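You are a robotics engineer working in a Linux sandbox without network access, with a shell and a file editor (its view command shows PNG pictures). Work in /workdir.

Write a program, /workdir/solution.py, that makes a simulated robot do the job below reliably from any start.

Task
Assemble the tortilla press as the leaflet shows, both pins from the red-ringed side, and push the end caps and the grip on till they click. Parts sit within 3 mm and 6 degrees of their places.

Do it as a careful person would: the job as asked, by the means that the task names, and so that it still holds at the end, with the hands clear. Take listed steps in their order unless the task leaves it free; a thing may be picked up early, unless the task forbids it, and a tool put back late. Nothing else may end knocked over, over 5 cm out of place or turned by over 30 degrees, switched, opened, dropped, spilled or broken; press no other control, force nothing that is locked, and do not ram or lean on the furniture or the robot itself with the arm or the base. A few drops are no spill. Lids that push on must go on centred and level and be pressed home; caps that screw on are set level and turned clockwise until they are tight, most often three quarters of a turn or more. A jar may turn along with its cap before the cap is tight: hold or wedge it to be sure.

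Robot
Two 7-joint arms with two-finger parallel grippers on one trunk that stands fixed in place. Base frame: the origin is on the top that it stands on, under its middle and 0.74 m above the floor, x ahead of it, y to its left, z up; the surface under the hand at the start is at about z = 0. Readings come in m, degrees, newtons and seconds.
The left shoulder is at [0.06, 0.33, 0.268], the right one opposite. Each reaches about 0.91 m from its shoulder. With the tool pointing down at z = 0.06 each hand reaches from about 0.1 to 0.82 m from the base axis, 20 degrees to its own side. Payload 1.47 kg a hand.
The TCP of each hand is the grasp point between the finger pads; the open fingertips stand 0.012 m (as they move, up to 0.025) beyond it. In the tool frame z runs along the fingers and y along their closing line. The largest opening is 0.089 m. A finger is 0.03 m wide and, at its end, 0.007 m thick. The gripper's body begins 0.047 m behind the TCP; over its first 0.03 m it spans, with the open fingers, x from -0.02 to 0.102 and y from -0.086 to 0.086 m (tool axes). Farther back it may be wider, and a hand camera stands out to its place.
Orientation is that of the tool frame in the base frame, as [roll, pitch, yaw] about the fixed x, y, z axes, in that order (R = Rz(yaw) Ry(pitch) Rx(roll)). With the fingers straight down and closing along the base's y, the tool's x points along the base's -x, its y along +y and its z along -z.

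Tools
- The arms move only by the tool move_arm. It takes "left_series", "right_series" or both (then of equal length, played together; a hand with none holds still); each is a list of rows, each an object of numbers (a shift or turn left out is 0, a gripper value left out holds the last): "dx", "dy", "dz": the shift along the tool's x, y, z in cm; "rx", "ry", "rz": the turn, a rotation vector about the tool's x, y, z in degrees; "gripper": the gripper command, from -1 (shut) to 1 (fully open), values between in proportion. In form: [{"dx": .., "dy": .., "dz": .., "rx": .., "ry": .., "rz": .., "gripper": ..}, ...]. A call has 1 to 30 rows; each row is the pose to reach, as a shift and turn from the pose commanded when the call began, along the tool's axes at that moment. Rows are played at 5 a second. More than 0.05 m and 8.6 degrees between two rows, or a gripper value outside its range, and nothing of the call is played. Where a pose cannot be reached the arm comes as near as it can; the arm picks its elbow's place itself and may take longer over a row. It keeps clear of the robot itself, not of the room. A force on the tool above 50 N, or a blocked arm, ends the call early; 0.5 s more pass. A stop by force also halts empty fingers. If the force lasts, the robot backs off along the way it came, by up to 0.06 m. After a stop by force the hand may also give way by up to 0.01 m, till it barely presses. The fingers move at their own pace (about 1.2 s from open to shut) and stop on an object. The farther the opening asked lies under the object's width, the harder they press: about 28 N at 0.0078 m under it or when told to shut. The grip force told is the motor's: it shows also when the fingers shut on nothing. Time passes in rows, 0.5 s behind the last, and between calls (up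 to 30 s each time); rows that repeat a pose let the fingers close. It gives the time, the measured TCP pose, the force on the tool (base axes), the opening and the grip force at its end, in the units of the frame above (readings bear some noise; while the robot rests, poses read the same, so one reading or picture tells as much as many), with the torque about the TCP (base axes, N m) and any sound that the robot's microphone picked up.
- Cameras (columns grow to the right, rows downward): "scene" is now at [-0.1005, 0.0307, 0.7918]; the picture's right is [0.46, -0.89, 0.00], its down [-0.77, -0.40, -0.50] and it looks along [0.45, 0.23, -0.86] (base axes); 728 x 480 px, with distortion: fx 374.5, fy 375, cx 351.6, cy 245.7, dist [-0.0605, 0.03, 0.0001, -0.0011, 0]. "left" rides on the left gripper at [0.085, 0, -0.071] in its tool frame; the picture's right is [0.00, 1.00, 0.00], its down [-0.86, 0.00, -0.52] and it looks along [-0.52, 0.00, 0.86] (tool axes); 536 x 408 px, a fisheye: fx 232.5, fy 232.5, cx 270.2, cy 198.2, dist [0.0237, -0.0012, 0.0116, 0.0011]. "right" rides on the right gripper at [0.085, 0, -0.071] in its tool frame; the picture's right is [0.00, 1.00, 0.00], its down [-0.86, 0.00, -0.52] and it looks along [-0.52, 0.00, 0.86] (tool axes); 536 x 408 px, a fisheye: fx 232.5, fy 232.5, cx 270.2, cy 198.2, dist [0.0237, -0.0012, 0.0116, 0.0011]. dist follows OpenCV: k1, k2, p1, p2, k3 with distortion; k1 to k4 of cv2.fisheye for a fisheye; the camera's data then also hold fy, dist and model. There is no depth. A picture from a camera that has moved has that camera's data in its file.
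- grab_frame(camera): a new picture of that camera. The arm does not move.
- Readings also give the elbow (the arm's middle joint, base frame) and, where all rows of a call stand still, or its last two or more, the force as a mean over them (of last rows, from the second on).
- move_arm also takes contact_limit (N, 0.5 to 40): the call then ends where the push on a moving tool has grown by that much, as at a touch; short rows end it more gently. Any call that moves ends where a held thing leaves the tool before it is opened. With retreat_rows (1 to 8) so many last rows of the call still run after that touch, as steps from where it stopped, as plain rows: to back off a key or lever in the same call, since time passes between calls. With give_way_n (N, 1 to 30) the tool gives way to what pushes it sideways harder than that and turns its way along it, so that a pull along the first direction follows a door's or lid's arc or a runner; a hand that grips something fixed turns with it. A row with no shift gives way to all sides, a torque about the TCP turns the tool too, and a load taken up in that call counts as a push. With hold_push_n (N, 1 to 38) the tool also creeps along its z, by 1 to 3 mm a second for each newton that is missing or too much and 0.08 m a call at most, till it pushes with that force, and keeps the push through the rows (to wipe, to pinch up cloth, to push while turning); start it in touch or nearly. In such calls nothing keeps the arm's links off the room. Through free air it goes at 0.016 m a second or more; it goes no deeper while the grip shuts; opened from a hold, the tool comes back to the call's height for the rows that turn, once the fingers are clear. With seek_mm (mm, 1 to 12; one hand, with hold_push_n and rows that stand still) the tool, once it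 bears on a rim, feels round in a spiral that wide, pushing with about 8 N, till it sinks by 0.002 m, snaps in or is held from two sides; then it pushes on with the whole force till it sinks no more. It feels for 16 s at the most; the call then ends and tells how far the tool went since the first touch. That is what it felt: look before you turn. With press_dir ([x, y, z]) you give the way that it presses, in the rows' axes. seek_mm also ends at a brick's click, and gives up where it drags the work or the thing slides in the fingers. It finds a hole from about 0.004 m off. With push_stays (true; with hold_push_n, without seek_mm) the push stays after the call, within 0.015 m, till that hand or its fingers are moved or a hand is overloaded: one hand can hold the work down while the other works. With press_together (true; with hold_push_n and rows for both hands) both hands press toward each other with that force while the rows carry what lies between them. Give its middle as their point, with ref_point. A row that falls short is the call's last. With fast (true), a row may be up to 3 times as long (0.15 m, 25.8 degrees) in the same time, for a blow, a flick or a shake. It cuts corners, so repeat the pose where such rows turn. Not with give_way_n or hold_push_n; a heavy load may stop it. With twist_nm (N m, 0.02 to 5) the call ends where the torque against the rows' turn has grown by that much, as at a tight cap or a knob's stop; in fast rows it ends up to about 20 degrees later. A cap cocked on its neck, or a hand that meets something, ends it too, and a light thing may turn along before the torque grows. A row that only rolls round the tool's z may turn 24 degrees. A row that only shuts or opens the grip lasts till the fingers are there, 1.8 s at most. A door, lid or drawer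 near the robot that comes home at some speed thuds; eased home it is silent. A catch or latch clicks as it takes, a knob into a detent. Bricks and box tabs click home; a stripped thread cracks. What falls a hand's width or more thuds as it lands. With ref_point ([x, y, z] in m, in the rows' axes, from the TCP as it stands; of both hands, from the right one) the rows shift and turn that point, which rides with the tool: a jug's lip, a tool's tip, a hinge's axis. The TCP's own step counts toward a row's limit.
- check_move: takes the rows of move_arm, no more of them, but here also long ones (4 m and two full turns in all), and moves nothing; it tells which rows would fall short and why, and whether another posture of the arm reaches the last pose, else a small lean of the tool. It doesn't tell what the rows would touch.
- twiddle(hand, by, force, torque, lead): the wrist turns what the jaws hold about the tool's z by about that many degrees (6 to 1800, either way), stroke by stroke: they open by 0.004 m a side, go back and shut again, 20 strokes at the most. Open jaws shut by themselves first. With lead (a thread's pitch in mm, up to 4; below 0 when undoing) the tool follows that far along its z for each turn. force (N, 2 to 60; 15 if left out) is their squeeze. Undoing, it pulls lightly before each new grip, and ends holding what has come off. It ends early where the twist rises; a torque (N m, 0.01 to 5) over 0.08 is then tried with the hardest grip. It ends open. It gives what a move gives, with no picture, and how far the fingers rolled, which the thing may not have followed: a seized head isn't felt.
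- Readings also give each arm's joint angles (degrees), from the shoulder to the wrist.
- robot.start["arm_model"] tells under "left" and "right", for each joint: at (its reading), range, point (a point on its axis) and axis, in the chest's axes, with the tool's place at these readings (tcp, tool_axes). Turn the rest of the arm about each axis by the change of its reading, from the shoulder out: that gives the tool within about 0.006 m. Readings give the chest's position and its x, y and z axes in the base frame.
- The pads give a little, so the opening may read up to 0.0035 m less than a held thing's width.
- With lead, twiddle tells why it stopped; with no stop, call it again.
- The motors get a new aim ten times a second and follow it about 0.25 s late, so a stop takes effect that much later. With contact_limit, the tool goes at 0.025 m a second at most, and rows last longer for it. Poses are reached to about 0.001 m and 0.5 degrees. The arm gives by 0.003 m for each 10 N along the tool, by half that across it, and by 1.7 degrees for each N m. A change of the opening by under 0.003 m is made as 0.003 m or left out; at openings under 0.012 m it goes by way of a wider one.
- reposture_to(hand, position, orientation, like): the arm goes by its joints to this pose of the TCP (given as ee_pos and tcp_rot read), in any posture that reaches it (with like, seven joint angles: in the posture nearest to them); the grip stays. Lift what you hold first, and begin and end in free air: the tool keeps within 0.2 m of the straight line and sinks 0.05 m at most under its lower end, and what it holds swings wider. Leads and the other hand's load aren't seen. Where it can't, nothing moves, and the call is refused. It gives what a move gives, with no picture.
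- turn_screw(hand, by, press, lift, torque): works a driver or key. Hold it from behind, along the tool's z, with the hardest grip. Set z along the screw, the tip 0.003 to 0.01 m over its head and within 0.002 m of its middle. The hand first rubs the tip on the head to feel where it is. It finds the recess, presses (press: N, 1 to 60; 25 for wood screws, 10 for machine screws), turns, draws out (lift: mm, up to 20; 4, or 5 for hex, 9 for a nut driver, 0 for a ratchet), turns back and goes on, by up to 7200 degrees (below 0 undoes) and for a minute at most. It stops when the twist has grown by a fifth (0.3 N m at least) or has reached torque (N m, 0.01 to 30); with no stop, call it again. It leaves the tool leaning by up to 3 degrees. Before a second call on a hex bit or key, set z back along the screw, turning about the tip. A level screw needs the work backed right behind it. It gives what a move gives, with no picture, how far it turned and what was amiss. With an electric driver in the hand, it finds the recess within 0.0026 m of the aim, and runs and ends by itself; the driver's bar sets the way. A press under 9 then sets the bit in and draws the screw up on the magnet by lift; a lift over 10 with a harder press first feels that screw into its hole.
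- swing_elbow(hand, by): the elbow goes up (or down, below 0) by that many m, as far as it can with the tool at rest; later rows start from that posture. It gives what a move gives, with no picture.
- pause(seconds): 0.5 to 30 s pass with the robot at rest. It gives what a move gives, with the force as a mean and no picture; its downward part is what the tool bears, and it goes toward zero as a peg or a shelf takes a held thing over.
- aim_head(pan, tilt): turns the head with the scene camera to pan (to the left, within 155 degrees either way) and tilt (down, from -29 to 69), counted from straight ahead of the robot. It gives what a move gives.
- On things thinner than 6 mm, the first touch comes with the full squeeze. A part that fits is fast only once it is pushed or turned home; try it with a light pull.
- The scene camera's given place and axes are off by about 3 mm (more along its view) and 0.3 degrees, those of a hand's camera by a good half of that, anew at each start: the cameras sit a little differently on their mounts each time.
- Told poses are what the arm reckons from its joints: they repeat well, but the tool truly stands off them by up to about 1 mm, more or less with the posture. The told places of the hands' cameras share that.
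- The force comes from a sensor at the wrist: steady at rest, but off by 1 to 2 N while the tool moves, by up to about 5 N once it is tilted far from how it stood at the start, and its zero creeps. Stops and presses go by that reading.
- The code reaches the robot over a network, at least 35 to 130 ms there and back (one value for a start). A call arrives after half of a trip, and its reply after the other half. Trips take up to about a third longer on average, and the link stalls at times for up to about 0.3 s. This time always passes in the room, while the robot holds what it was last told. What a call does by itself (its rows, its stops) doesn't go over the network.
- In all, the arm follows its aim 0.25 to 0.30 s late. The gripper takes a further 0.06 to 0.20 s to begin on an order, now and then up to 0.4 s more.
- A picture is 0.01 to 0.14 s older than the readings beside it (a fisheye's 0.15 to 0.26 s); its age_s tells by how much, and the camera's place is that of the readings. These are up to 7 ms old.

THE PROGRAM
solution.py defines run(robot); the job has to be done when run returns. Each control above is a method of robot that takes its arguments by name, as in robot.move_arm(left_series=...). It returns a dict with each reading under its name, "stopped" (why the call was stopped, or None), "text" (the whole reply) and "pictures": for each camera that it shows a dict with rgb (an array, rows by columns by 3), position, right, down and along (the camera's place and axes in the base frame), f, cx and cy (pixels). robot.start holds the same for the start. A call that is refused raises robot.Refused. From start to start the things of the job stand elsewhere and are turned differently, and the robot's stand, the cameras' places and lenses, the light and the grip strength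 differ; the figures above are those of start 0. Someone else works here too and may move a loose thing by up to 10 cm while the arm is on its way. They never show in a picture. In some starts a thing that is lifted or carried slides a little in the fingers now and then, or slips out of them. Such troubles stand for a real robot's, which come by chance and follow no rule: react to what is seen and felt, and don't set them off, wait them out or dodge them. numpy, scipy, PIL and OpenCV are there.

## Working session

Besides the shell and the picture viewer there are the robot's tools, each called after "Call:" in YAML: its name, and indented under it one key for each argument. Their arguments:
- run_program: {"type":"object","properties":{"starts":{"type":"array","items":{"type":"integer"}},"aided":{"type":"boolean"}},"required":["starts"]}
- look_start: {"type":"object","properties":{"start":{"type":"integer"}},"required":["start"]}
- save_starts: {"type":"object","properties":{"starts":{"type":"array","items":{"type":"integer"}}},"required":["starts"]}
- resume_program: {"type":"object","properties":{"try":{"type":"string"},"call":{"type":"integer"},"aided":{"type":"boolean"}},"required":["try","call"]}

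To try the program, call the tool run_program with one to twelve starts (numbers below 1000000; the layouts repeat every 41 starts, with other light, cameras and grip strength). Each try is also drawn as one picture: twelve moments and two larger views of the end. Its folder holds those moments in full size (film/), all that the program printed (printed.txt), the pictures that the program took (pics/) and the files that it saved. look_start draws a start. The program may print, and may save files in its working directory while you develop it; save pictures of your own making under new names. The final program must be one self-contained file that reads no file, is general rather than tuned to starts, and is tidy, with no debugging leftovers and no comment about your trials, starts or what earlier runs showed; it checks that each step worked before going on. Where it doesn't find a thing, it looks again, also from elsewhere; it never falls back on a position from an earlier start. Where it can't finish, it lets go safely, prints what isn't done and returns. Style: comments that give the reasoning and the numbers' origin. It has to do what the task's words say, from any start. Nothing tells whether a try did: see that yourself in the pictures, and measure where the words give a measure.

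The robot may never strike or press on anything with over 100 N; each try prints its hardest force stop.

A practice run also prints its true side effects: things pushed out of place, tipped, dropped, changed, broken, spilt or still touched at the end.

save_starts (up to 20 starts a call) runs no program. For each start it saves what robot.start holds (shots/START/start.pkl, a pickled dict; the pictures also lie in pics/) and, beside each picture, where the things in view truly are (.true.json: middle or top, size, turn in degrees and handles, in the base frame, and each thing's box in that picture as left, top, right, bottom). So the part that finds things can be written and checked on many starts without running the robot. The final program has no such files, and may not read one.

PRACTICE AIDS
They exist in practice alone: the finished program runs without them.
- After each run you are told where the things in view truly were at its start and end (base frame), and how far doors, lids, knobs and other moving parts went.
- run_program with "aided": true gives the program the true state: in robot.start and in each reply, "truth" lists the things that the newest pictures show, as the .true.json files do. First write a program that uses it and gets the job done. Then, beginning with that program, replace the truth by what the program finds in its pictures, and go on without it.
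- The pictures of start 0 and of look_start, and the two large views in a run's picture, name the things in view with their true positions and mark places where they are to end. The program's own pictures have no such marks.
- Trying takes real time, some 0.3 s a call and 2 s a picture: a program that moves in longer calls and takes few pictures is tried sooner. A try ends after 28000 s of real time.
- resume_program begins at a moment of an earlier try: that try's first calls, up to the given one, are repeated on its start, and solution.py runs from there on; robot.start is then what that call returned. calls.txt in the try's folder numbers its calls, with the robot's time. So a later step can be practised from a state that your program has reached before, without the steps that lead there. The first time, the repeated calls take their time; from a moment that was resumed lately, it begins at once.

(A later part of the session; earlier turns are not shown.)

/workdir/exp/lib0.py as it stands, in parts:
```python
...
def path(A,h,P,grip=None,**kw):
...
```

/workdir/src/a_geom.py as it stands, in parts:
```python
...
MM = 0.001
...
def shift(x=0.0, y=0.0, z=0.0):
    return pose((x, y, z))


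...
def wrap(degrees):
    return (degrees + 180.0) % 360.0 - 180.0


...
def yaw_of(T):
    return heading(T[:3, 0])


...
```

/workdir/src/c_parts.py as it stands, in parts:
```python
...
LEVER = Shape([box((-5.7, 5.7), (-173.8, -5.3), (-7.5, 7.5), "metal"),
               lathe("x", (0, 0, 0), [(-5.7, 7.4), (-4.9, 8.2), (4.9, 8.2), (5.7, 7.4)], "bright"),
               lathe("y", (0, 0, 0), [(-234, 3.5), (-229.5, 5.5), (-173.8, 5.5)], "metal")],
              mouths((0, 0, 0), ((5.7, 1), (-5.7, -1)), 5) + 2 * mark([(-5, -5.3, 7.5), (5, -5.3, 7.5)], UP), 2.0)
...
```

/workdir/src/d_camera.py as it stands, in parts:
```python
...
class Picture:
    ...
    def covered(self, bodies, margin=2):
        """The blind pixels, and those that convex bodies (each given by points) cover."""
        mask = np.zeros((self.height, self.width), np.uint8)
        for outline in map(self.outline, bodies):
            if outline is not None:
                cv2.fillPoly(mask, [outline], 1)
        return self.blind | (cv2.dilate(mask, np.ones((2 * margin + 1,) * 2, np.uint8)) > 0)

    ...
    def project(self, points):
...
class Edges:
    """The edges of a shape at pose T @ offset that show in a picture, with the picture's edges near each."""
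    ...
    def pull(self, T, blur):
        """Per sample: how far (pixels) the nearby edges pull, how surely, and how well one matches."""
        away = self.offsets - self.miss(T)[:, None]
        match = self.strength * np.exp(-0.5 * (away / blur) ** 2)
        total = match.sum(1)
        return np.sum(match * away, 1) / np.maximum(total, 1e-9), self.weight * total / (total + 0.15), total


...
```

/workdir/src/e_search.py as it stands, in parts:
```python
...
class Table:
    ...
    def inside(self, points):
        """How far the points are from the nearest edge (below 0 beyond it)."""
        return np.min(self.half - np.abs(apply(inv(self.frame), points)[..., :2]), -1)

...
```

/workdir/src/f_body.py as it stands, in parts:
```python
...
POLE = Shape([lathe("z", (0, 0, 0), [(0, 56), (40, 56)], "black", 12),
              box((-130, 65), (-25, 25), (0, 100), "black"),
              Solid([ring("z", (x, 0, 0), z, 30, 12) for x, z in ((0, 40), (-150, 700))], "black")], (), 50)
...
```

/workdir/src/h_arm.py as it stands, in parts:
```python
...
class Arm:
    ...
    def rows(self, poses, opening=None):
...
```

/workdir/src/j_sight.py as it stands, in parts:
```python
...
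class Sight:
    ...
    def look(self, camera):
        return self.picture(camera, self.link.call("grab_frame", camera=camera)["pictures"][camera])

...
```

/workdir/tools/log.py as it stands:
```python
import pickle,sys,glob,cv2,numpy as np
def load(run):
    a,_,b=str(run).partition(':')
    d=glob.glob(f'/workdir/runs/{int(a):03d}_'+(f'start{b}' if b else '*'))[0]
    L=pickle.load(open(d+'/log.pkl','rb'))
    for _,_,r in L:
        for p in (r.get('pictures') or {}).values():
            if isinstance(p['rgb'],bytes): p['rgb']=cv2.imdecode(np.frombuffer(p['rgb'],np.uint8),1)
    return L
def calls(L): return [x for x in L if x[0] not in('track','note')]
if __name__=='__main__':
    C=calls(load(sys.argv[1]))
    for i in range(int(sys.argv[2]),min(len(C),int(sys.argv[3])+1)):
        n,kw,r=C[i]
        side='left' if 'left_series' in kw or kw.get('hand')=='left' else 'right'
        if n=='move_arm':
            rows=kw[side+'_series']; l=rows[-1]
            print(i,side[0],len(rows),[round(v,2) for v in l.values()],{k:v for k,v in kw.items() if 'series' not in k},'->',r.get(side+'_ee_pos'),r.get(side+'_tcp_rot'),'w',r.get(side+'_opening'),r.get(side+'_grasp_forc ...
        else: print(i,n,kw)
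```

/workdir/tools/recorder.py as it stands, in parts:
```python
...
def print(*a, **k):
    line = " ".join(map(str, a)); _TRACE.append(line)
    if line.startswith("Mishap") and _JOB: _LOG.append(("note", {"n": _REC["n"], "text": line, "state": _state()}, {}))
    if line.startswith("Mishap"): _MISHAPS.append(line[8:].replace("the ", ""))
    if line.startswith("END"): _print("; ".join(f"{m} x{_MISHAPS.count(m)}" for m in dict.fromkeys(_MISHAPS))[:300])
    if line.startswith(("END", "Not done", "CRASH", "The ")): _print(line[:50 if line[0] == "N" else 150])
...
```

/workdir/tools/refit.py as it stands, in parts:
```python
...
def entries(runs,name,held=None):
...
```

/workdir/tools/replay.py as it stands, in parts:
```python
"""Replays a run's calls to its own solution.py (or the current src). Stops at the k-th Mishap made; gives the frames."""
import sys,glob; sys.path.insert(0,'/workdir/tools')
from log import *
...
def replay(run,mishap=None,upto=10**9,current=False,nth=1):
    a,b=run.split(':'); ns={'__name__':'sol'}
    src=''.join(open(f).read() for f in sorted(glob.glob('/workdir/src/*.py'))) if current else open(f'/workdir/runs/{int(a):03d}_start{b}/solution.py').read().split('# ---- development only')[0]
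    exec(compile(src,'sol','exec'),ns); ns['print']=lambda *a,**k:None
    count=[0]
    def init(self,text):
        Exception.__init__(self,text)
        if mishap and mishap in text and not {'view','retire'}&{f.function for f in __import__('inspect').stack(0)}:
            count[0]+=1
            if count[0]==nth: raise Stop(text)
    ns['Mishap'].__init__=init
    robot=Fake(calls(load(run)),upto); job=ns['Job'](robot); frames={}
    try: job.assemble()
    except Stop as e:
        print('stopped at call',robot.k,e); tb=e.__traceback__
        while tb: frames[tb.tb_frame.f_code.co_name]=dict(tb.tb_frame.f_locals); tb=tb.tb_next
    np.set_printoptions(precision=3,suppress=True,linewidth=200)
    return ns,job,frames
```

View /tmp/a.png

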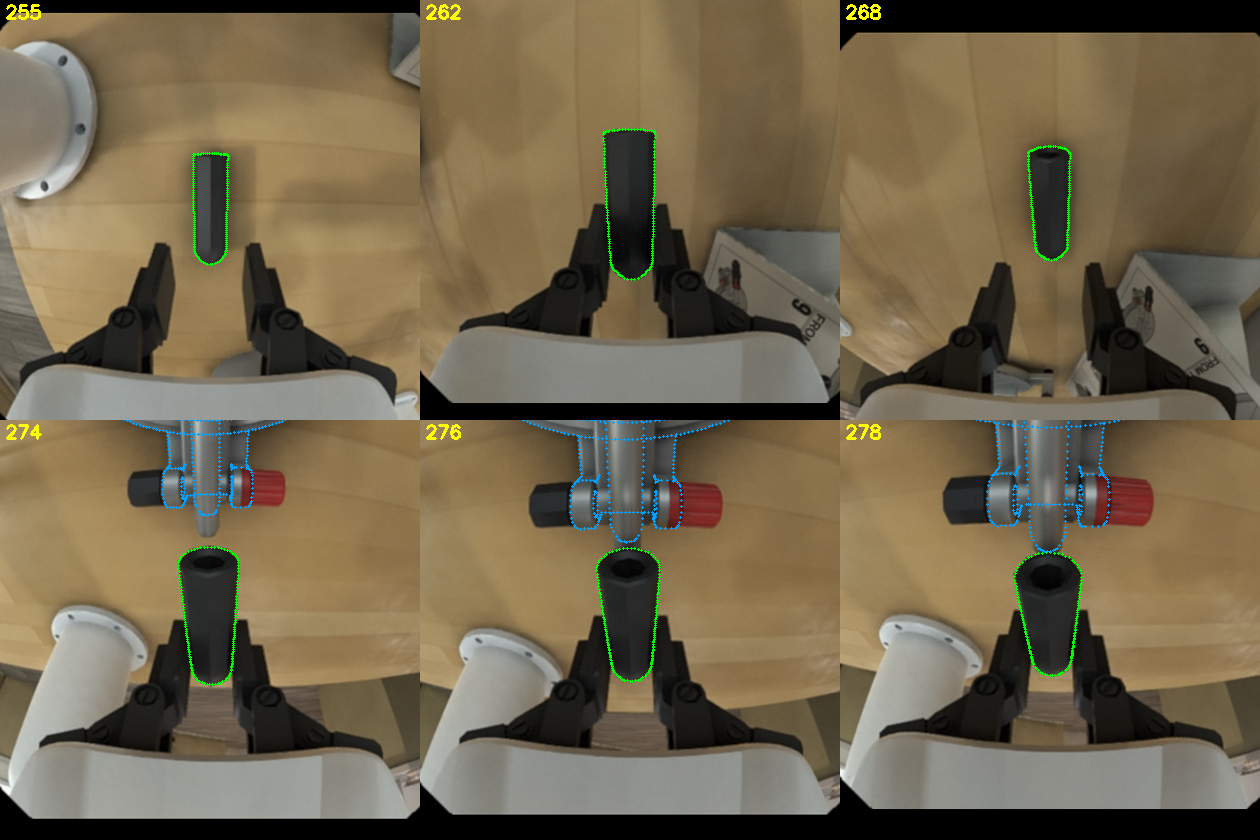

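View /tmp/show.png

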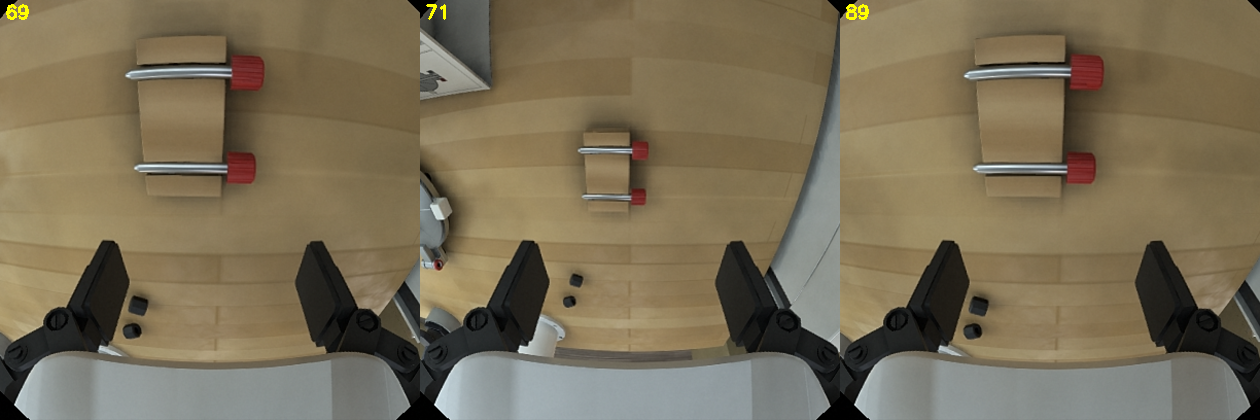

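```bash
cd /workdir && export OMP_NUM_THREADS=1 OPENBLAS_NUM_THREADS=1; grep -n -A48 "pick lever" runs/021_start30/trace.txt | cut -c1-150 | head -64; echo; grep -n "Mishap\|pick\|cap held\|search\|hole\|lay" runs/021_start39/trace.txt | cut -c1-150 | head -50
```

```text
171:#195 t=382.2 pick lever left lean 0 at (204.9 114.5 8.0 | 0.0 0.0 -42.7)
172-   swing {'hand': 'left', 'by': 0.11780462735084479} [38.4, -22.5, 37.3, 163.2, 22.8, 37.6, 102.8]
173-   #198 track lever True 0.89/0.94 n=162 d=(0.6 1.6 0.0 | 0.0 0.0 0.1)
174-   #199 t=391.8 l lim=6 F=[-0.2, -0.1, -0.5] w=0.0255 
175-#202 t=395.6 present left
176-   #205 track lever held True 0.58/0.53 n=105 d=(0.2 0.5 -0.2 | -0.0 -0.0 -0.2)
177-   #205 track base True 0.77/0.51 n=171 d=(-1.1 -0.7 -0.1 | 0.0 0.0 0.2)
178-   #206 t=402.4 l lim=5 F=[-0.3, -0.2, -1.7] w=0.012 
179-   #207 track lever held True 0.62/0.64 n=104 d=(-0.0 0.2 0.2 | 0.1 0.0 0.0)
180-   #207 track base True 0.79/0.34 n=99 d=(0.2 -0.4 -0.1 | 0.0 0.0 -0.1)
181-   #208 t=404.1 l lim=5 F=[0.0, 0.0, -2.1] w=0.012 
182-   #209 t=406.7 l lim=4 F=[-0.1, -0.2, -0.6] w=0.012 TOUCH
183-   lowered to -0.8
184-   #212 track base True 0.78/0.60 n=225 d=(-0.1 0.1 -0.1 | 0.0 0.0 0.0)
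185-   #212 track lever True 0.76/0.76 n=170 d=(-0.5 -0.5 -0.1 | 0.0 0.0 0.2)
186-   seated lever True (-0.5 -0.5 -0.1 | 0.0 0.0 0.2)
187-   seated lever True (-0.5 -0.5 -0.1 | 0.0 0.0 0.2)
188-#212 t=409.4 pick pin right lean 12 at (766.1 -379.2 19.5 | 0.0 0.0 -6.3)
189-   #215 track pin True 0.92/0.94 n=33 d=(-1.2 0.4 0.0 | 0.0 0.0 -1.1)
190-   #216 t=420.9 r lim=6 F=[0.4, 0.3, -0.1] w=0.0336 
191-#219 t=424.7 present right
192-   #221 track pin held True 0.84/0.87 n=44 d=(0.3 0.2 0.6 | -0.0 0.1 -0.3)
193-   #221 track base True 0.80/0.80 n=119 d=(1.2 0.0 -0.0 | 0.0 0.0 -0.1)
194-   #222 t=430.3 r lim=5 F=[0.3, 0.0, -0.4] w=0.0191 
195-   #223 track pin held True 0.84/0.86 n=45 d=(0.2 0.0 0.0 | -0.0 0.1 -0.1)
196-   #223 track base True 0.81/0.81 n=119 d=(0.1 0.0 -0.1 | 0.0 0.0 0.0)
197-   #224 t=432.1 r lim=5 F=[0.4, -0.4, -0.2] w=0.0191 
198-   #225 t=436.5 r lim=5 F=[1.1, -0.4, 0.0] w=0.0191 
199-   short by -0.6
200-   #228 track base True 0.70/0.48 n=228 d=(-0.4 0.1 0.1 | 0.0 0.0 0.0)
201-   #228 track pin True 0.94/0.94 n=31 d=(-1.1 0.1 -0.1 | 0.0 0.0 -0.5)
202-   seated pin True (-1.1 0.1 -0.1 | 0.0 0.0 -0.5)
203-   seated pin True (-1.1 0.1 -0.1 | 0.0 0.0 -0.5)
204-#228 t=439.2 pick cap right lean 0 at (511.6 -588.4 10.6 | 0.0 -3.0 -14.0)
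205-   #230 track cap True 0.99/0.99 n=37 d=(0.4 0.8 -0.0 | 0.0 -0.0 0.2)
206-   #231 t=448.1 r lim=6 F=[0.2, 0.2, -0.1] w=0.0329 
207-#234 t=451.9 present right
208-   #236 track cap held True 0.96/1.00 n=24 d=(-0.3 0.0 0.2 | 0.0 0.0 0.0)
209-   #236 track base True 0.80/0.80 n=193 d=(0.9 0.3 0.1 | 0.0 0.0 0.0)
210-   #237 t=458.9 r lim=5 F=[-0.1, 0.2, 0.0] w=0.0207 
211-   #238 track cap held True 0.97/1.00 n=21 d=(-0.1 0.0 -0.1 | -0.0 0.0 0.0)
212-   #238 track base True 0.80/0.80 n=163 d=(-0.2 -0.1 0.1 | 0.0 0.0 -0.0)
213-   #239 t=460.6 r lim=5 F=[-0.1, -0.2, 0.0] w=0.0207 
214-   #240 t=462.6 r lim=5 F=[-3.2, 2.0, 0.8] w=0.0207 
215-   short by 2.0
216-   #241 track pin True 0.52/0.98 n=57 d=(3.6 0.2 -0.1 | 0.0 0.0 0.5)
217-   #244 track base True 0.80/0.80 n=228 d=(-0.1 0.1 0.1 | 0.0 0.0 0.1)
218-   #244 track cap True 1.00/1.00 n=26 d=(0.2 0.1 0.0 | 0.0 0.0 -0.0)
219-   seated cap True (0.2 0.1 0.0 | 0.0 0.0 -0.0)

1:   #8 search base(321.9 256.1 0.0 | 0.0 0.0 -88.4); liner(308.1 38.6 0.0 | 0.0 0.0 -179.1); plate(293.5 478.3 0.0 | 0.0 0.0 83.5); lever(377.2 598.9
4:   #10 search base(322.5 257.1 0.0 | 0.0 0.0 -88.9)
5:#10 t=23.6 pick liner left lean 0 at (308.1 38.6 0.0 | 0.0 0.0 -179.1)
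12:   #19 search base MISSING
13:   #21 search base MISSING
14:   #29 search base MISSING
15:Mishap: the base is nowhere to be seen
18:#29 t=56.6 lay left
23:   #36 search base(317.1 318.5 0.0 | 0.0 0.0 -91.4)
24:   #38 search base(317.0 318.8 0.0 | 0.0 0.0 -91.3)
25:#38 t=73.3 pick liner left lean 0 at (309.2 39.5 0.0 | 0.0 0.0 -179.1)
40:#53 t=96.8 pick plate left lean 0 at (293.5 478.3 0.0 | 0.0 0.0 83.5)
47:   #61 search base MISSING
48:   #63 search base MISSING
49:   #73 search base(296.3 273.6 0.0 | 0.0 0.0 107.7)
50:Mishap: the base wasn't where it had been
53:#73 t=131.0 lay left
59:   #81 search base(294.9 273.8 0.0 | 0.0 0.0 -69.0)
60:#81 t=148.4 pick plate left lean 0 at (291.8 478.2 0.0 | 0.0 0.0 83.2)
78:   #99 search lever(376.2 597.0 8.0 | 0.0 0.0 -89.7)
80:   #101 search grip(397.5 682.9 11.0 | 0.0 0.0 10.2)
81:   hole 0.71248907
83:   #105 search pin(319.6 -112.6 19.5 | 0.0 0.0 -125.8)
85:   #107 search pin(366.1 -149.1 19.5 | 0.0 0.0 -126.6)
87:   #110 search cap(131.9 -41.2 10.6 | 0.0 -3.0 50.9)
88:   hole 0.020391405
89:   hole 0.4593166
91:   #116 search cap(226.1 -109.6 10.6 | 0.0 -3.0 118.6)
92:   hole 0.005076468
93:   hole 0.7124599
100:#132 t=258.1 pick plate right lean 0 at (293.7 279.3 27.5 | 0.0 0.0 -40.2)
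119:#151 t=285.6 pick pin right lean 0 at (319.6 -112.6 19.5 | 0.0 0.0 -125.8)
135:#166 t=311.8 pick cap left lean 0 at (121.3 -54.9 10.6 | 0.0 -3.0 -129.3)
138:#173 t=329.0 lay left
139:   #175 track cap held True 1.00/1.00 n=19 d=(-0.0 -0.0 0.2 | 0.0 -0.0 0.0)
142:#178 t=338.4 pick cap left lean 24 at (153.4 -53.4 10.6 | 0.0 -3.0 -45.0)
146:   #186 track cap held None 0.00 n=0 d=(0.0 0.0 0.0 | 0.0 0.0 0.0)
147:Mishap: the cap doesn't sit in the fingers as it should
151:   #188 track cap held None 0.00 n=0 d=(0.0 0.0 0.0 | 0.0 0.0 0.0)
152:Mishap: the cap doesn't sit in the fingers as it should
154:#188 t=352.4 lay left
155:   #190 track cap held True 1.00/1.00 n=22 d=(-0.0 0.0 0.1 | -0.0 -0.0 -0.0)
159:#193 t=361.4 pick cap left lean 24 at (153.7 -53.8 10.6 | -0.0 -3.0 -44.9)
163:   #201 track cap held None 0.00 n=0 d=(0.0 0.0 0.0 | 0.0 0.0 0.0)
164:Mishap: the cap doesn't sit in the fingers as it should
168:   #203 track cap held None 0.00 n=0 d=(0.0 0.0 0.0 | 0.0 0.0 0.0)
169:Mishap: the cap doesn't sit in the fingers as it should
171:#203 t=373.2 lay left
172:   #205 track cap held True 1.00/1.00 n=24 d=(-0.0 -0.0 0.2 | -0.0 -0.0 -0.0)
176:#208 t=382.2 pick cap left lean 24 at (155.5 -53.4 10.6 | 0.0 -3.0 -45.6)
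```

```bash
cd /workdir && export OMP_NUM_THREADS=1 OPENBLAS_NUM_THREADS=1; python3 tools/show.py 21:30 lever 200 198 205 207 212 228 274 && cp /tmp/show.png /tmp/a.png; python3 tools/show.py 21:39 cap 200 19r 21r 61r 63r 186r 186
```

```text
(no output)
```

View /tmp/a.png

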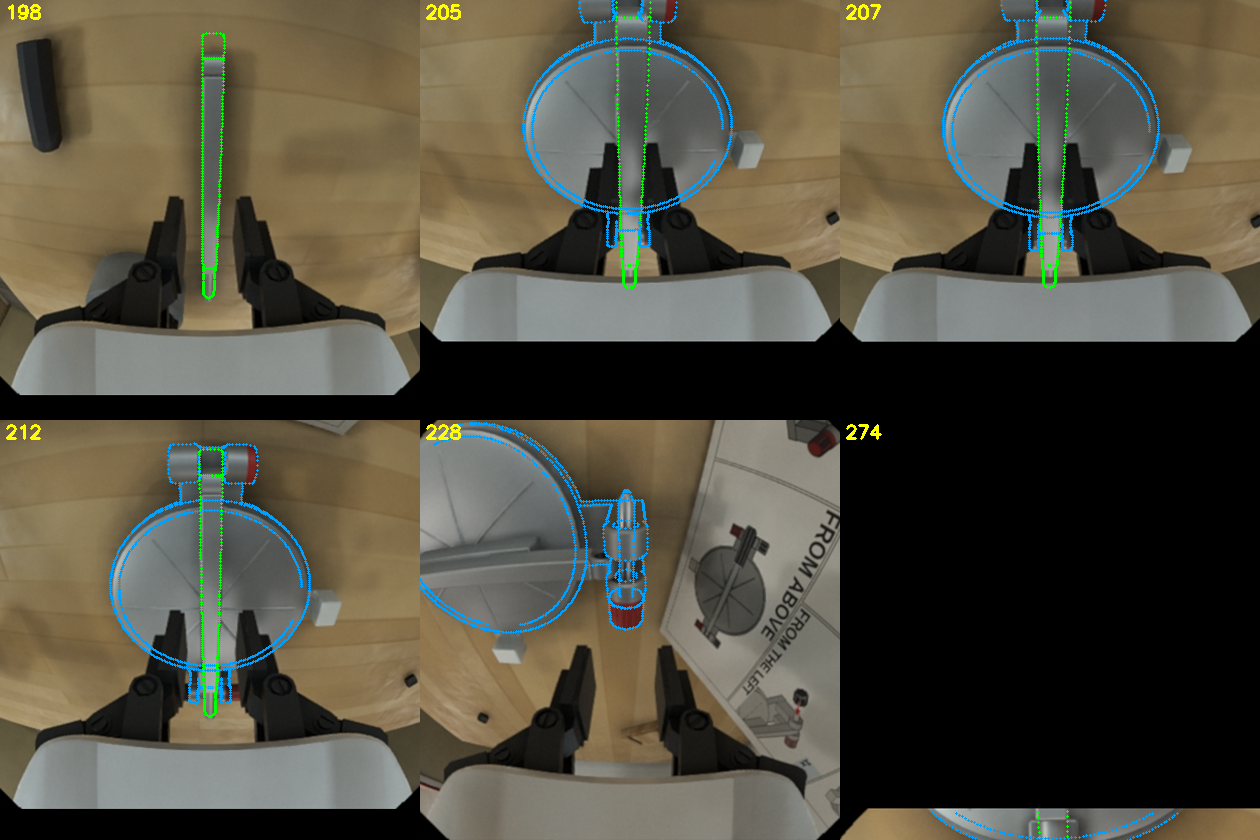

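View /tmp/show.png

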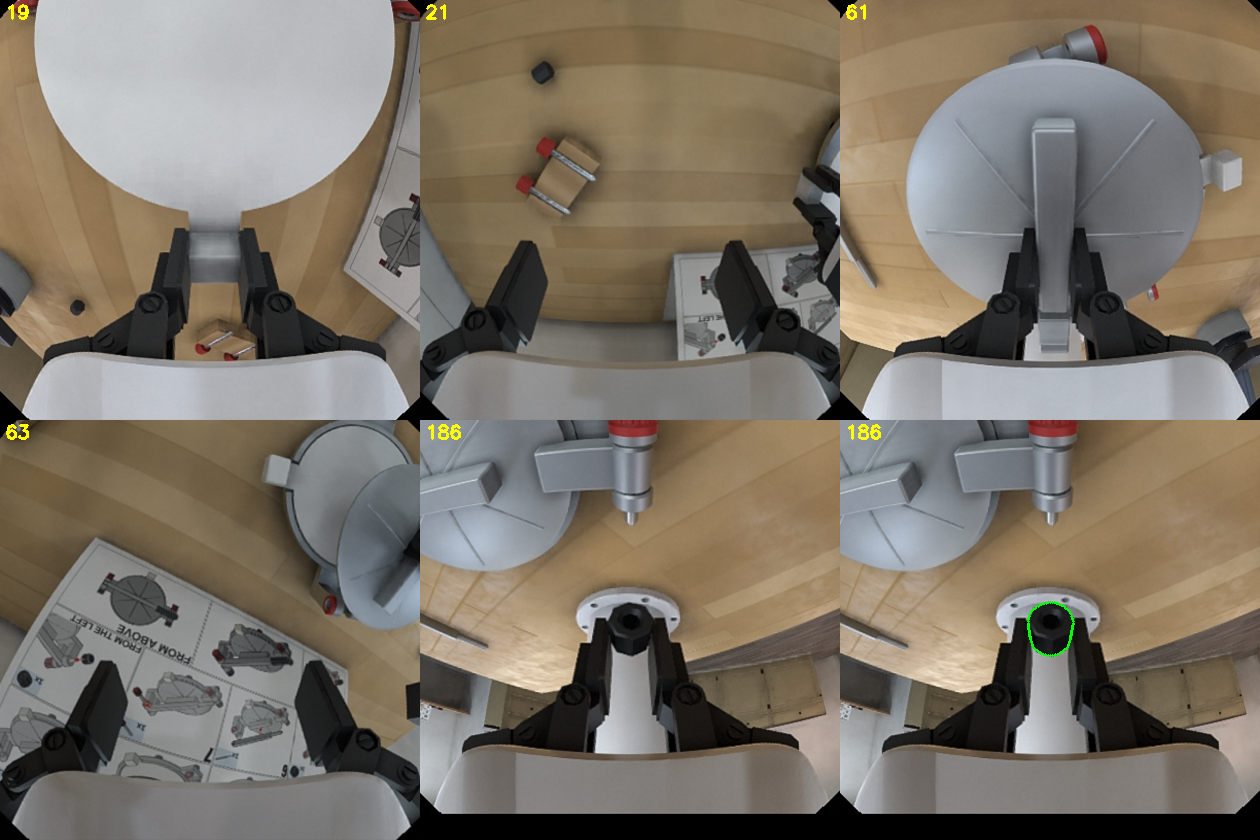

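```bash
cd /workdir && export OMP_NUM_THREADS=1 OPENBLAS_NUM_THREADS=1; cat > /tmp/v.py <<'E'
import sys; sys.path.insert(0,'/workdir/tools')
from replay import *
ns,job,fr=replay('21:33','nowhere')
globals().update({k:v for k,v in ns.items() if k not in("print","__name__")})
C=calls(load('21:33')); ims=[]
for n in range(1,17):
    if C[n][0]=='grab_frame':
        cam=C[n][1]['camera']; p=Picture(C[n][2]['pictures'][cam]); 
        im=p.rgb.copy(); m=p.covered([s.corners for s in POLE.solids]); im[m]=im[m]*0.6+(100,0,0)
        u=p.project(np.array([0.094,0.016,0.01])); cv2.circle(im,tuple(map(int,u)),14,(0,255,0),1); print(n,cam,u)
        cv2.putText(im,str(n),(5,18),0,0.6,(255,255,0),2)
        ims.append(cv2.resize(im,(536,408)) if cam!='scene' else im[72:,96:632])
ims=ims[:6]
cv2.imwrite('/tmp/show.png',np.vstack([np.hstack(ims[i:i+3]) for i in range(0,6,3)])[...,::-1])
t=job.room.table; print(t.frame,t.half,t.inside(np.array([0.094,0.016,0.01])))
E
python3 /tmp/v.py
```

```text
stopped at call 16 the cap is nowhere to be seen
2 scene [247.948 410.075]
4 scene [343.14  363.866]
6 scene [441.647 397.448]
8 scene [247.741 410.377]
10 scene [343.475 364.002]
12 scene [441.645 397.541]
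14 left [-17.991 125.038]
16 left [-96.245  20.408]
[[ 0.     1.     0.     0.261]
 [-1.     0.     0.     0.249]
 [ 0.     0.     1.     0.   ]
 [ 0.     0.     0.     1.   ]] [0.648 0.426] 0.259
```

View /tmp/show.png

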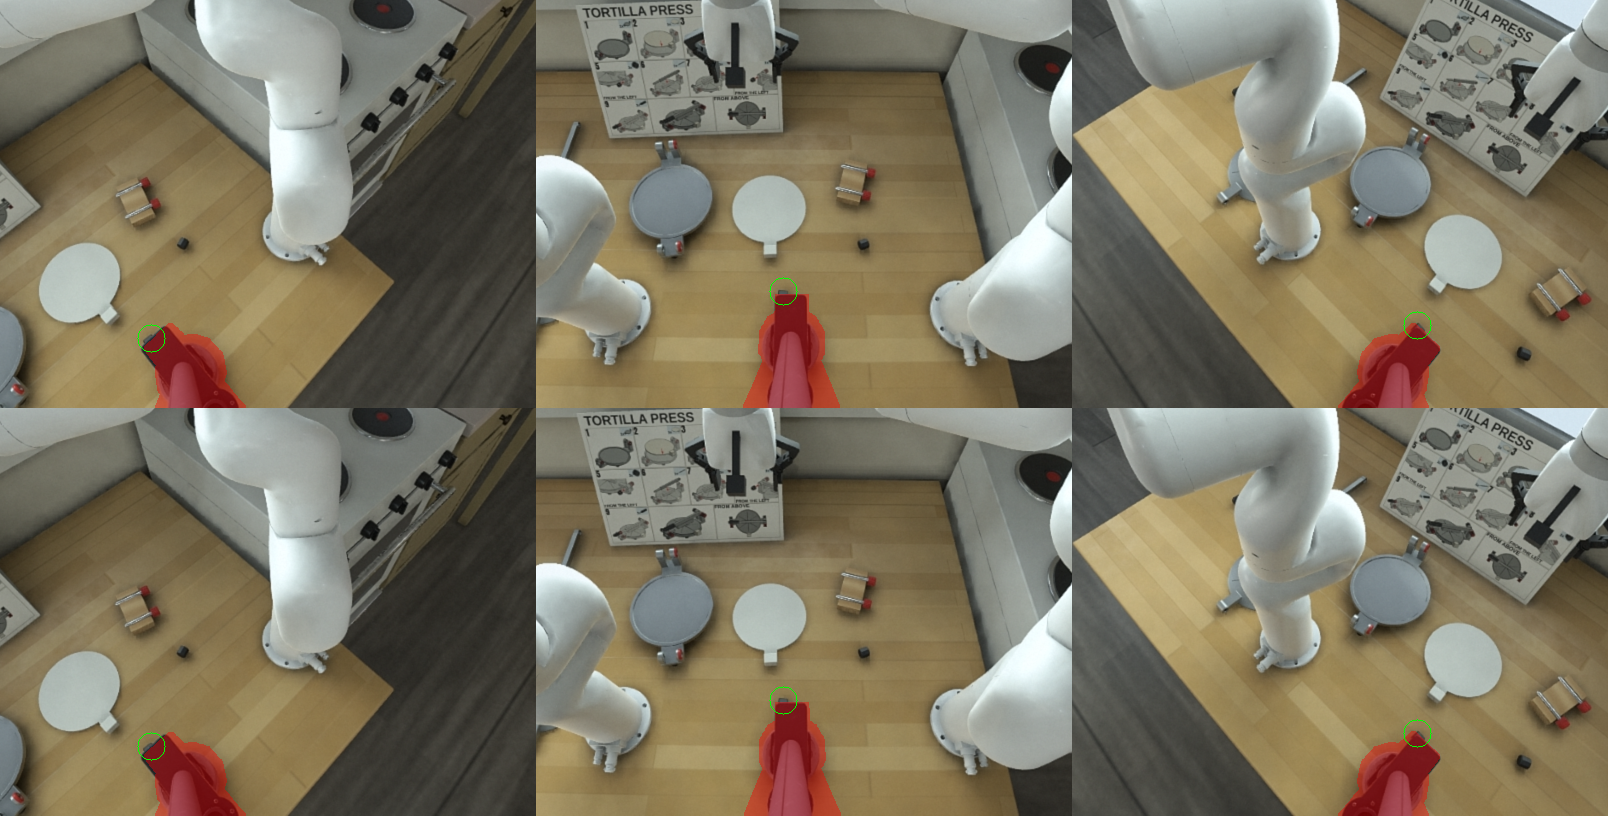

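```bash
cd /workdir && export OMP_NUM_THREADS=1 OPENBLAS_NUM_THREADS=1; cat tools/held.py tools/errs.py tools/refit.py; sed -n 1,116p src/b_solids.py | grep -n "def \|class "
```

```text
"""held.py RUN: estimate vs truth for held things"""
import sys,glob; sys.path.insert(0,'/workdir/tools')
from show import *
NAME={'pin':'press pin','cap':'end cap','grip':'lever grip','lever':'press lever','plate':'pressing plate','liner':'press liner','base':'tortilla press base'}
CEN={'pin':(-21.5,0,0),'cap':(-9,0,0),'grip':(-37.4,0,0),'lever':(0,-113,0),'plate':(0,-20,13),'liner':(16.5,0,11),'base':(0,0,36)}
def truth_of(r,name,near):
    T=r.get('truth'); T=T['things'] if isinstance(T,dict) else T
    c=[t for t in T or [] if t['name']==NAME[name]]
    return min(c,key=lambda t:np.linalg.norm(np.array(t['centre'])-near)) if c else None
if __name__=='__main__':
  for d in sorted(glob.glob(f'/workdir/runs/{int(sys.argv[1]):03d}_*')):
    st=d.split('start')[-1]; L=load(f'{sys.argv[1]}:{st}'); C=calls(L); last=None
    for x in L:
        if x[0]=='track' and x[1]['held']:
            t=x[1]; n=t['name']; c=np.array(CEN[n])*MM
            tr=truth_of(C[t['n']][2],n,apply(t['after'],c))
            if tr is None: continue
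            e0,e1=[(np.array(tr['centre'])-apply(t[k],c))@t[k][:3,:3]*1000 for k in ('before','after')]
            if np.abs(np.r_[e0,e1]).max()>float(sys.argv[2]) or tr['tilt'] not in (0,90):
                pitch=Rotation.from_matrix(t['after'][:3,:3]).as_euler('xyz',True)
                print(st,t['n'],n,t['ok'],np.round(t['scores'],2),'true-before',e0.round(1),'true-after',e1.round(1),'tilt',tr['tilt'],'est',pitch[:2].round(1))
"""errs.py thr RUN... : standing things, estimate vs truth"""
import sys; sys.path.insert(0,'/workdir/tools')
from held import *
import collections
thr=float(sys.argv[1]); allv=collections.defaultdict(list)
for d in sorted(sum([glob.glob(f'/workdir/runs/{int(r):03d}_*') for r in sys.argv[2:]],[])):
    run=d.split('/')[-1].replace('_start',':'); L=load(run); C=calls(L)
    for x in L:
        if x[0]=='track' and x[1]['ok'] and x[1]['name'] in('base','lever','plate','liner'):
            t=x[1]; n=t['name']; c=np.array(CEN[n])*MM; tr=truth_of(C[t['n']][2],n,apply(t['after'],c))
            if tr is None: continue
            e0,e1=[(np.array(tr['centre'])-apply(t[k],c))@t[k][:3,:3]*1000 for k in ('before','after')]
            allv[n+'H'*t['held']].append(np.r_[e1,wrap(2*(tr['yaw']-yaw_of(t['after'])))/2])
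            if np.abs(e1[:2]).max()>thr: print(run,t['n'],n,'H'*t['held'],np.round(t['scores'],2),e0.round(1),e1.round(1))
for k,v in allv.items(): print(k,len(v),np.mean(v,0).round(2),np.std(v,0).round(2))
"""Logged tracks with their pictures, for fitting again."""
import sys; sys.path.insert(0,'/workdir/tools')
from held import *
SH['leaflet']=LEAFLET; SH['pin rest']=RESTS.shape
def entries(runs,name,held=None):
    for d in sorted(sum([glob.glob(f'/workdir/runs/{int(r):03d}_*') for r in runs],[])):
        run=d.split('/')[-1].replace('_start',':'); L=load(run); C=calls(L)
        for x in L:
            t=x[1]
            if x[0]=='track' and t['name']==name and held in(None,t['held']):
                pic=Picture(list(C[t['n']][2]['pictures'].values())[-1],t['frame'])
                pic.blind=np.unpackbits(t['blind'])[:pic.height*pic.width].reshape(pic.height,-1)>0
                c=np.array(CEN[name])*MM; tr=truth_of(C[t['n']][2],name,apply(t['after'],c))
                t['run']=run; t['truth']=tr; t['reply']=C[t['n']][2]; t['same']=[y[1] for y in L if y[0]=='track' and y[1]['n']==t['n']]
                t['err']=lambda T,tr=tr,c=c:(np.array(tr['centre'])-apply(T,c))@T[:3,:3]*1000
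                if tr: yield t,pic,[(SH[n],T) for n,T in t['screens']]
7:class Solid:
10:    def __init__(self, rings, tone, creases=True):
18:        def outward(normal, point):
33:def box(xs, ys, zs, tone, creases=True):
38:def ring(axis, centre, place, radius, sides):
48:def lathe(axis, centre, profile, tone, sides=24, creases=True):
53:def mark(points, normal, closed=False):
59:class Shape:
60:    def __init__(self, solids, marks=(), spacing=1.5):
85:    def distance(self, points, within):
94:    def hides(self, eye, points, skin=0.2 * MM):
110:    def edges_from(self, eye):
```

```bash
cd /workdir && export OMP_NUM_THREADS=1 OPENBLAS_NUM_THREADS=1; python3 tools/errs.py 3 18 19 20 21 | grep -v "^0[0-9]*:[0-9]* [0-9]* base" | cut -c1-130 | tail -70; sed -n 53,84p src/b_solids.py
```

```text
018:1 97 lever  [0.95 0.95] [0.8 1.  0. ] [0.3 3.6 0. ]
018:1 103 lever H [0.68 0.72] [ 0.5  3.3 -0.4] [0.6 3.1 0.3]
018:7 286 lever  [0.56 0.42] [ 2.8 -0.9 -0.2] [ 3.3  0.2 -0.2]
019:4 203 lever  [0.51 0.51] [ 0.9 -2.  -2. ] [-1.3 -3.6 -2. ]
019:4 230 lever  [0.52 0.52] [ 1.2 -2.9 -2. ] [-0.8 -3.8 -2. ]
019:4 264 lever  [0.51 0.51] [ 2.  -1.8 -2. ] [-0.2 -3.7 -2. ]
019:4 293 lever  [0.51 0.51] [ 0.8 -2.1 -2. ] [-0.6 -3.5 -2. ]
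019:4 322 lever  [0.51 0.51] [ 0.5 -2.7 -2. ] [-1.  -4.8 -2. ]
019:4 351 lever  [0.51 0.51] [ 1.3 -2.7 -2. ] [-0.6 -4.3 -2. ]
020:21 171 lever  [0.51 0.51] [-2.1 -2.6 -2. ] [-2.8 -3.2 -2. ]
020:21 182 lever  [0.5 0.5] [-2.2 -3.  -2. ] [-2.4 -4.  -2. ]
020:21 193 lever  [0.51 0.51] [-2.3 -3.  -2. ] [-3. -4. -2.]
020:21 204 lever  [0.51 0.51] [-2.1 -2.5 -2. ] [-2.6 -3.4 -2. ]
020:21 215 lever  [0.51 0.51] [-1.8 -2.5 -2. ] [-2.3 -3.4 -2. ]
020:21 226 lever  [0.5 0.5] [-2.4 -2.3 -2. ] [-3.1 -3.5 -2. ]
021:30 198 lever  [0.89 0.94] [ 1.8 -9.8  0. ] [  1.1 -11.4   0. ]
021:30 205 lever H [0.58 0.53] [  0.8 -10.6   0. ] [  1.  -11.    0.2]
021:30 207 lever H [0.62 0.64] [  0.7 -11.   -0.1] [  0.7 -11.2  -0.1]
021:30 212 lever  [0.76 0.76] [  1.6 -11.6  -0.3] [  1.6 -11.1  -0.2]
021:30 274 lever  [0.44 0.43] [  1.1 -13.   -0.6] [  0.9 -12.9  -0.6]
021:30 276 lever  [0.53 0.54] [ -0.2 -13.4   2.4] [ -0.4 -13.3   2.4]
021:30 278 lever  [0.47 0.53] [ -0.3 -13.3   2.4] [ -0.2 -12.1   2.4]
021:30 280 lever  [0.41 0.4 ] [ -0.1 -12.    2.4] [ -0.2 -11.8   2.4]
021:30 289 lever  [0.48 0.52] [  0.3 -12.4   2.4] [  0.2 -12.3   2.4]
liner 88 [ 0.12  0.11 -0.24  0.03] [0.71 0.76 0.34 0.39]
linerH 77 [-0.2  -0.01 -0.64 -0.05] [0.59 0.68 0.42 0.38]
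base 1183 [ 0.11 -0.1  -0.46 -0.04] [0.71 0.68 0.3  0.4 ]
plate 151 [ 0.1  -0.02  0.21  0.08] [0.81 0.97 0.35 0.36]
plateH 124 [0.03 0.06 0.27 0.03] [0.63 0.83 0.49 0.37]
lever 208 [ 0.03 -1.17 -0.42 -3.54] [ 1.01  2.36  0.67 22.66]
leverH 70 [ 0.07 -0.91  0.33  0.05] [0.74 1.98 1.08 0.37]
def mark(points, normal, closed=False):
    """Edges along points (mm) on a face with that normal: a recess, a hole's mouth."""
    points, normal = np.asarray(points, float) * MM, unit(normal)
    return [(a, b, normal, normal, True) for a, b in zip(points if closed else points[:-1], np.roll(points, -1, 0))]


class Shape:
    def __init__(self, solids, marks=(), spacing=1.5):
        self.solids = solids
        rows = []
        for k, edges in enumerate([solid.edges for solid in solids] + [marks]):
            for a, b, m, n, crease in edges:
                length = np.linalg.norm(b - a)
                count = max(1, int(round(length / (spacing * MM))))
                rows += [(*(a + (b - a) * (i + 0.5) / count), *((b - a) / length), *m, *n, crease, k, length / count)
                         for i in range(count)]
        rows = np.array(rows)
        # Edges that lie on or inside another solid of the same thing can't be seen.
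        seen = np.ones(len(rows), bool)
        for k, solid in enumerate(solids):
            outside = (rows[:, :3] @ solid.normals.T - solid.offsets).max(1) > 0.1 * MM
            seen &= outside | (rows[:, 13] == k) | (rows[:, 13] == len(solids))
        rows = rows[seen]
        self.points, self.tangents, self.left, self.right = (rows[:, i:i + 3] for i in (0, 3, 6, 9))
        self.crease, self.owner, self.length = rows[:, 12] > 0, rows[:, 13].astype(int), rows[:, 14]
        # On bright round steel the highlight has a stronger border than the outline, which misleads.
        self.trust = np.array([0.3 if solid.tone == "bright" else 1 for solid in solids] + [1])[self.owner]
        self.corners = np.vstack([s.corners for s in solids] or [self.points])
        self.low, self.high = self.corners.min(0), self.corners.max(0)
        # A thinner set of points, one in each cell of 12 mm, stands for the shape when it is carried.
        self.hull = self.points[np.unique(np.round(self.points / (12 * MM)), axis=0, return_index=True)[1]]
```

```bash
cd /workdir && export OMP_NUM_THREADS=1 OPENBLAS_NUM_THREADS=1; cat > /tmp/lv.py <<'E'
import sys; sys.path.insert(0,'/workdir/tools')
from refit import *
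import collections
items=[]
for t,pic,scr in entries([17,18,19,20,21],'lever'):
    if not t['ok'] or abs(wrap(2*(t['truth']['yaw']-yaw_of(t['after']))))>20: continue
    T=t['after']; state='held' if t['held'] else 'table' if T[2,3]<0.02 else 'seated' if len([s for s in t['screens'] if s[0]=='cap' and s[1][2,3]>0.03])<2 else 'grip'
    if state=='grip': continue
    e=t['err'](T); items.append((t['run'],t['n'],state,T,e,pic,scr))
pickle.dump([(r,n,s,T,e,dict(tones=p.tones.astype(np.float16),blind=np.packbits(p.blind),attrs={k:v for k,v in vars(p).items() if k not in('tones','blind','rgb','colours')}),[( [k for k,v in SH.items() if v is a][0],b) for a,b in scr]) for r,n,s,T,e,p,scr in items],open('/tmp/lv.pkl','wb'))
print(collections.Counter(i[2] for i in items))
E
python3 /tmp/lv.py; sed -n 1,59p src/d_camera.py
```

```text
Counter({'held': 76, 'table': 43, 'seated': 37})


# ----------------------------------------------------------------------------
# Pictures, and fitting a shape's edges to them
# ----------------------------------------------------------------------------

class Picture:
    def __init__(self, data, frame=None):
        self.rgb = np.ascontiguousarray(data["rgb"])
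        self.height, self.width = self.rgb.shape[:2]
        self.fisheye = data["model"] == "fisheye"
        self.focal = np.array([data["f"], data["fy"]], float)
        self.centre = np.array([data["cx"], data["cy"]], float)
        self.dist = np.array(data["dist"], float)
        axes = Rotation.from_matrix(np.array([data[k] for k in ("right", "down", "along")], float).T).as_matrix()
        self.frame = pose(data["position"], axes) if frame is None else frame
        self.blind = np.zeros((self.height, self.width), bool)
        # Brightness and two colour differences. The latter count double: grey metal and
        # wood are often equally bright, and shadows have no colour edge.
        mix = np.array([[0.33, 0.34, 0.33], [1.0, 0.0, -1.0], [0.6, -1.2, 0.6]], np.float32)
        self.tones = cv2.GaussianBlur(self.rgb.astype(np.float32) @ mix.T, (0, 0), 0.6)
        if self.fisheye:
            rows, columns = np.ogrid[:self.height, :self.width]
            self.blind |= np.hypot(columns - self.centre[0], rows - self.centre[1]) > 260

    def colours(self):
        """Per pixel, from 0 to 1: not wood, red, black. The wood itself serves as the white card:
        its yellowness lies about 0.5 above that of all the parts, whatever the light."""
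        r, g, b = cv2.split(cv2.GaussianBlur(self.rgb.astype(np.float32), (0, 0), 0.7) + 4)
        yellow, red, light = np.log((r + g) / (2 * b)), np.log(r / g), (r + g + b) / 3
        wood = (yellow > 0.36) & (red < 0.5) & (light > 35) & ~self.blind
        if not wood.any():
            wood = ~self.blind
        red = np.clip((red - np.median(red[wood]) - 0.2) / 0.3, 0, 1)
        grey = np.clip((np.median(yellow[wood]) - 0.15 - yellow) / 0.2, 0, 1)
        dark = np.clip((0.62 - light / np.median(light[wood])) / 0.2, 0, 1)
        return cv2.merge([np.maximum(grey, red), red, dark * np.minimum(2 * grey, 1) * (1 - red)])

    def outline(self, points):
        """The outline (pixels) of the convex body that the points span. The lens bends its straight edges."""
        points = apply(inv(self.frame), points)
        front, back = points[points[:, 2] > MM][:, None], points[points[:, 2] <= MM]
        if not len(front):
            return None
        cuts = front + (back - front) * (front[..., 2:] - MM) / (front[..., 2:] - back[:, 2:])
        points = np.vstack([front[:, 0], cuts.reshape(-1, 3)])
        hull = cv2.convexHull((points[:, :2] / points[:, 2:]).astype(np.float32), returnPoints=False)
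        corners = unit(points[hull.ravel()])
        rays = np.linspace(corners, np.roll(corners, -1, 0), 12, axis=1).reshape(-1, 3)
        return np.round(self.project(apply(self.frame, rays))).astype(np.int32)

    def covered(self, bodies, margin=2):
        """The blind pixels, and those that convex bodies (each given by points) cover."""
        mask = np.zeros((self.height, self.width), np.uint8)
        for outline in map(self.outline, bodies):
            if outline is not None:
                cv2.fillPoly(mask, [outline], 1)
        return self.blind | (cv2.dilate(mask, np.ones((2 * margin + 1,) * 2, np.uint8)) > 0)
```

```bash
cd /workdir && export OMP_NUM_THREADS=1 OPENBLAS_NUM_THREADS=1; cat > /tmp/lv2.py <<'E'
import sys; sys.path.insert(0,'/workdir/tools')
from refit import *
import collections
def items():
    for r,n,s,T,e,p,scr in pickle.load(open('/tmp/lv.pkl','rb')):
        pic=Picture.__new__(Picture); vars(pic).update(p['attrs']); pic.tones=p['tones'].astype(np.float32)
        pic.blind=np.unpackbits(p['blind'])[:pic.height*pic.width].reshape(pic.height,-1)>0
        yield r,n,s,T,e,pic,[(SH[a],b) for a,b in scr]
def evidence(pic,T,scr):
    e=Edges(pic,LEVER,T,2,scr); cross=np.abs(LEVER.tangents[e.index,1])<0.7
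    m=np.minimum(e.pull(T,0.9)[2],1)
    return (e.weight*cross)@(m-0.3)
if __name__=='__main__':
    dys=np.arange(-24,24.1,0.75); out=collections.defaultdict(list); rows=collections.defaultdict(list)
    for r,n,s,T,e,pic,scr in items():
        T0=T@shift(0,e[1]*MM)
        v=np.array([evidence(pic,T0@shift(0,d*MM),scr) for d in dys]); k=v.argmax()
        near=np.abs(dys)<3.1; out[s].append(dys[k]); rows[s].append(v)
        margin=v[near].max()-v[np.abs(dys)>4].max()
        if margin<1: print(r,n,s,'old err %.1f'%e[1],'best',dys[k],'near %.1f far %.1f'%(v[near].max(),v[~near].max()))
    for s in out: print(s,np.round(np.percentile(out[s],[0,5,25,50,75,95,100]),1))
    im=np.vstack([np.vstack(rows[s]+[0*dys-9]) for s in rows]); cv2.imwrite('/tmp/show.png',cv2.resize(np.clip((im+5)*12,0,255).astype(np.uint8),None,fx=10,fy=5,interpolation=0)); print(list(rows))
E
python3 /tmp/lv2.py | tail -50
```

```text
017:7 107 table old err -0.3 best 13.5 near -2.1 far 3.2
017:7 114 held old err -0.2 best 14.25 near -4.7 far 6.9
017:7 116 held old err -0.9 best 14.25 near -2.9 far 2.7
017:7 121 seated old err -0.7 best 14.25 near -2.0 far 6.0
019:15 127 held old err -1.1 best 0.75 near 5.9 far 5.6
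020:20 159 held old err -0.3 best 13.5 near 5.5 far 7.3
020:20 161 held old err -0.4 best 13.5 near 6.1 far 7.0
020:20 166 seated old err -0.5 best 10.5 near 5.1 far 6.7
020:24 208 held old err 0.3 best 0.0 near 7.0 far 6.5
021:34 130 held old err -1.2 best 0.75 near 5.0 far 4.7
021:34 132 held old err -0.5 best 15.0 near 5.4 far 5.9
table [-0.8  0.   0.   0.8  1.5  1.5 13.5]
held [-0.8  0.   0.   0.8  1.5 13.5 15. ]
seated [ 0.   0.6  0.8  1.5  2.2  4.5 14.2]
['table', 'held', 'seated']
```

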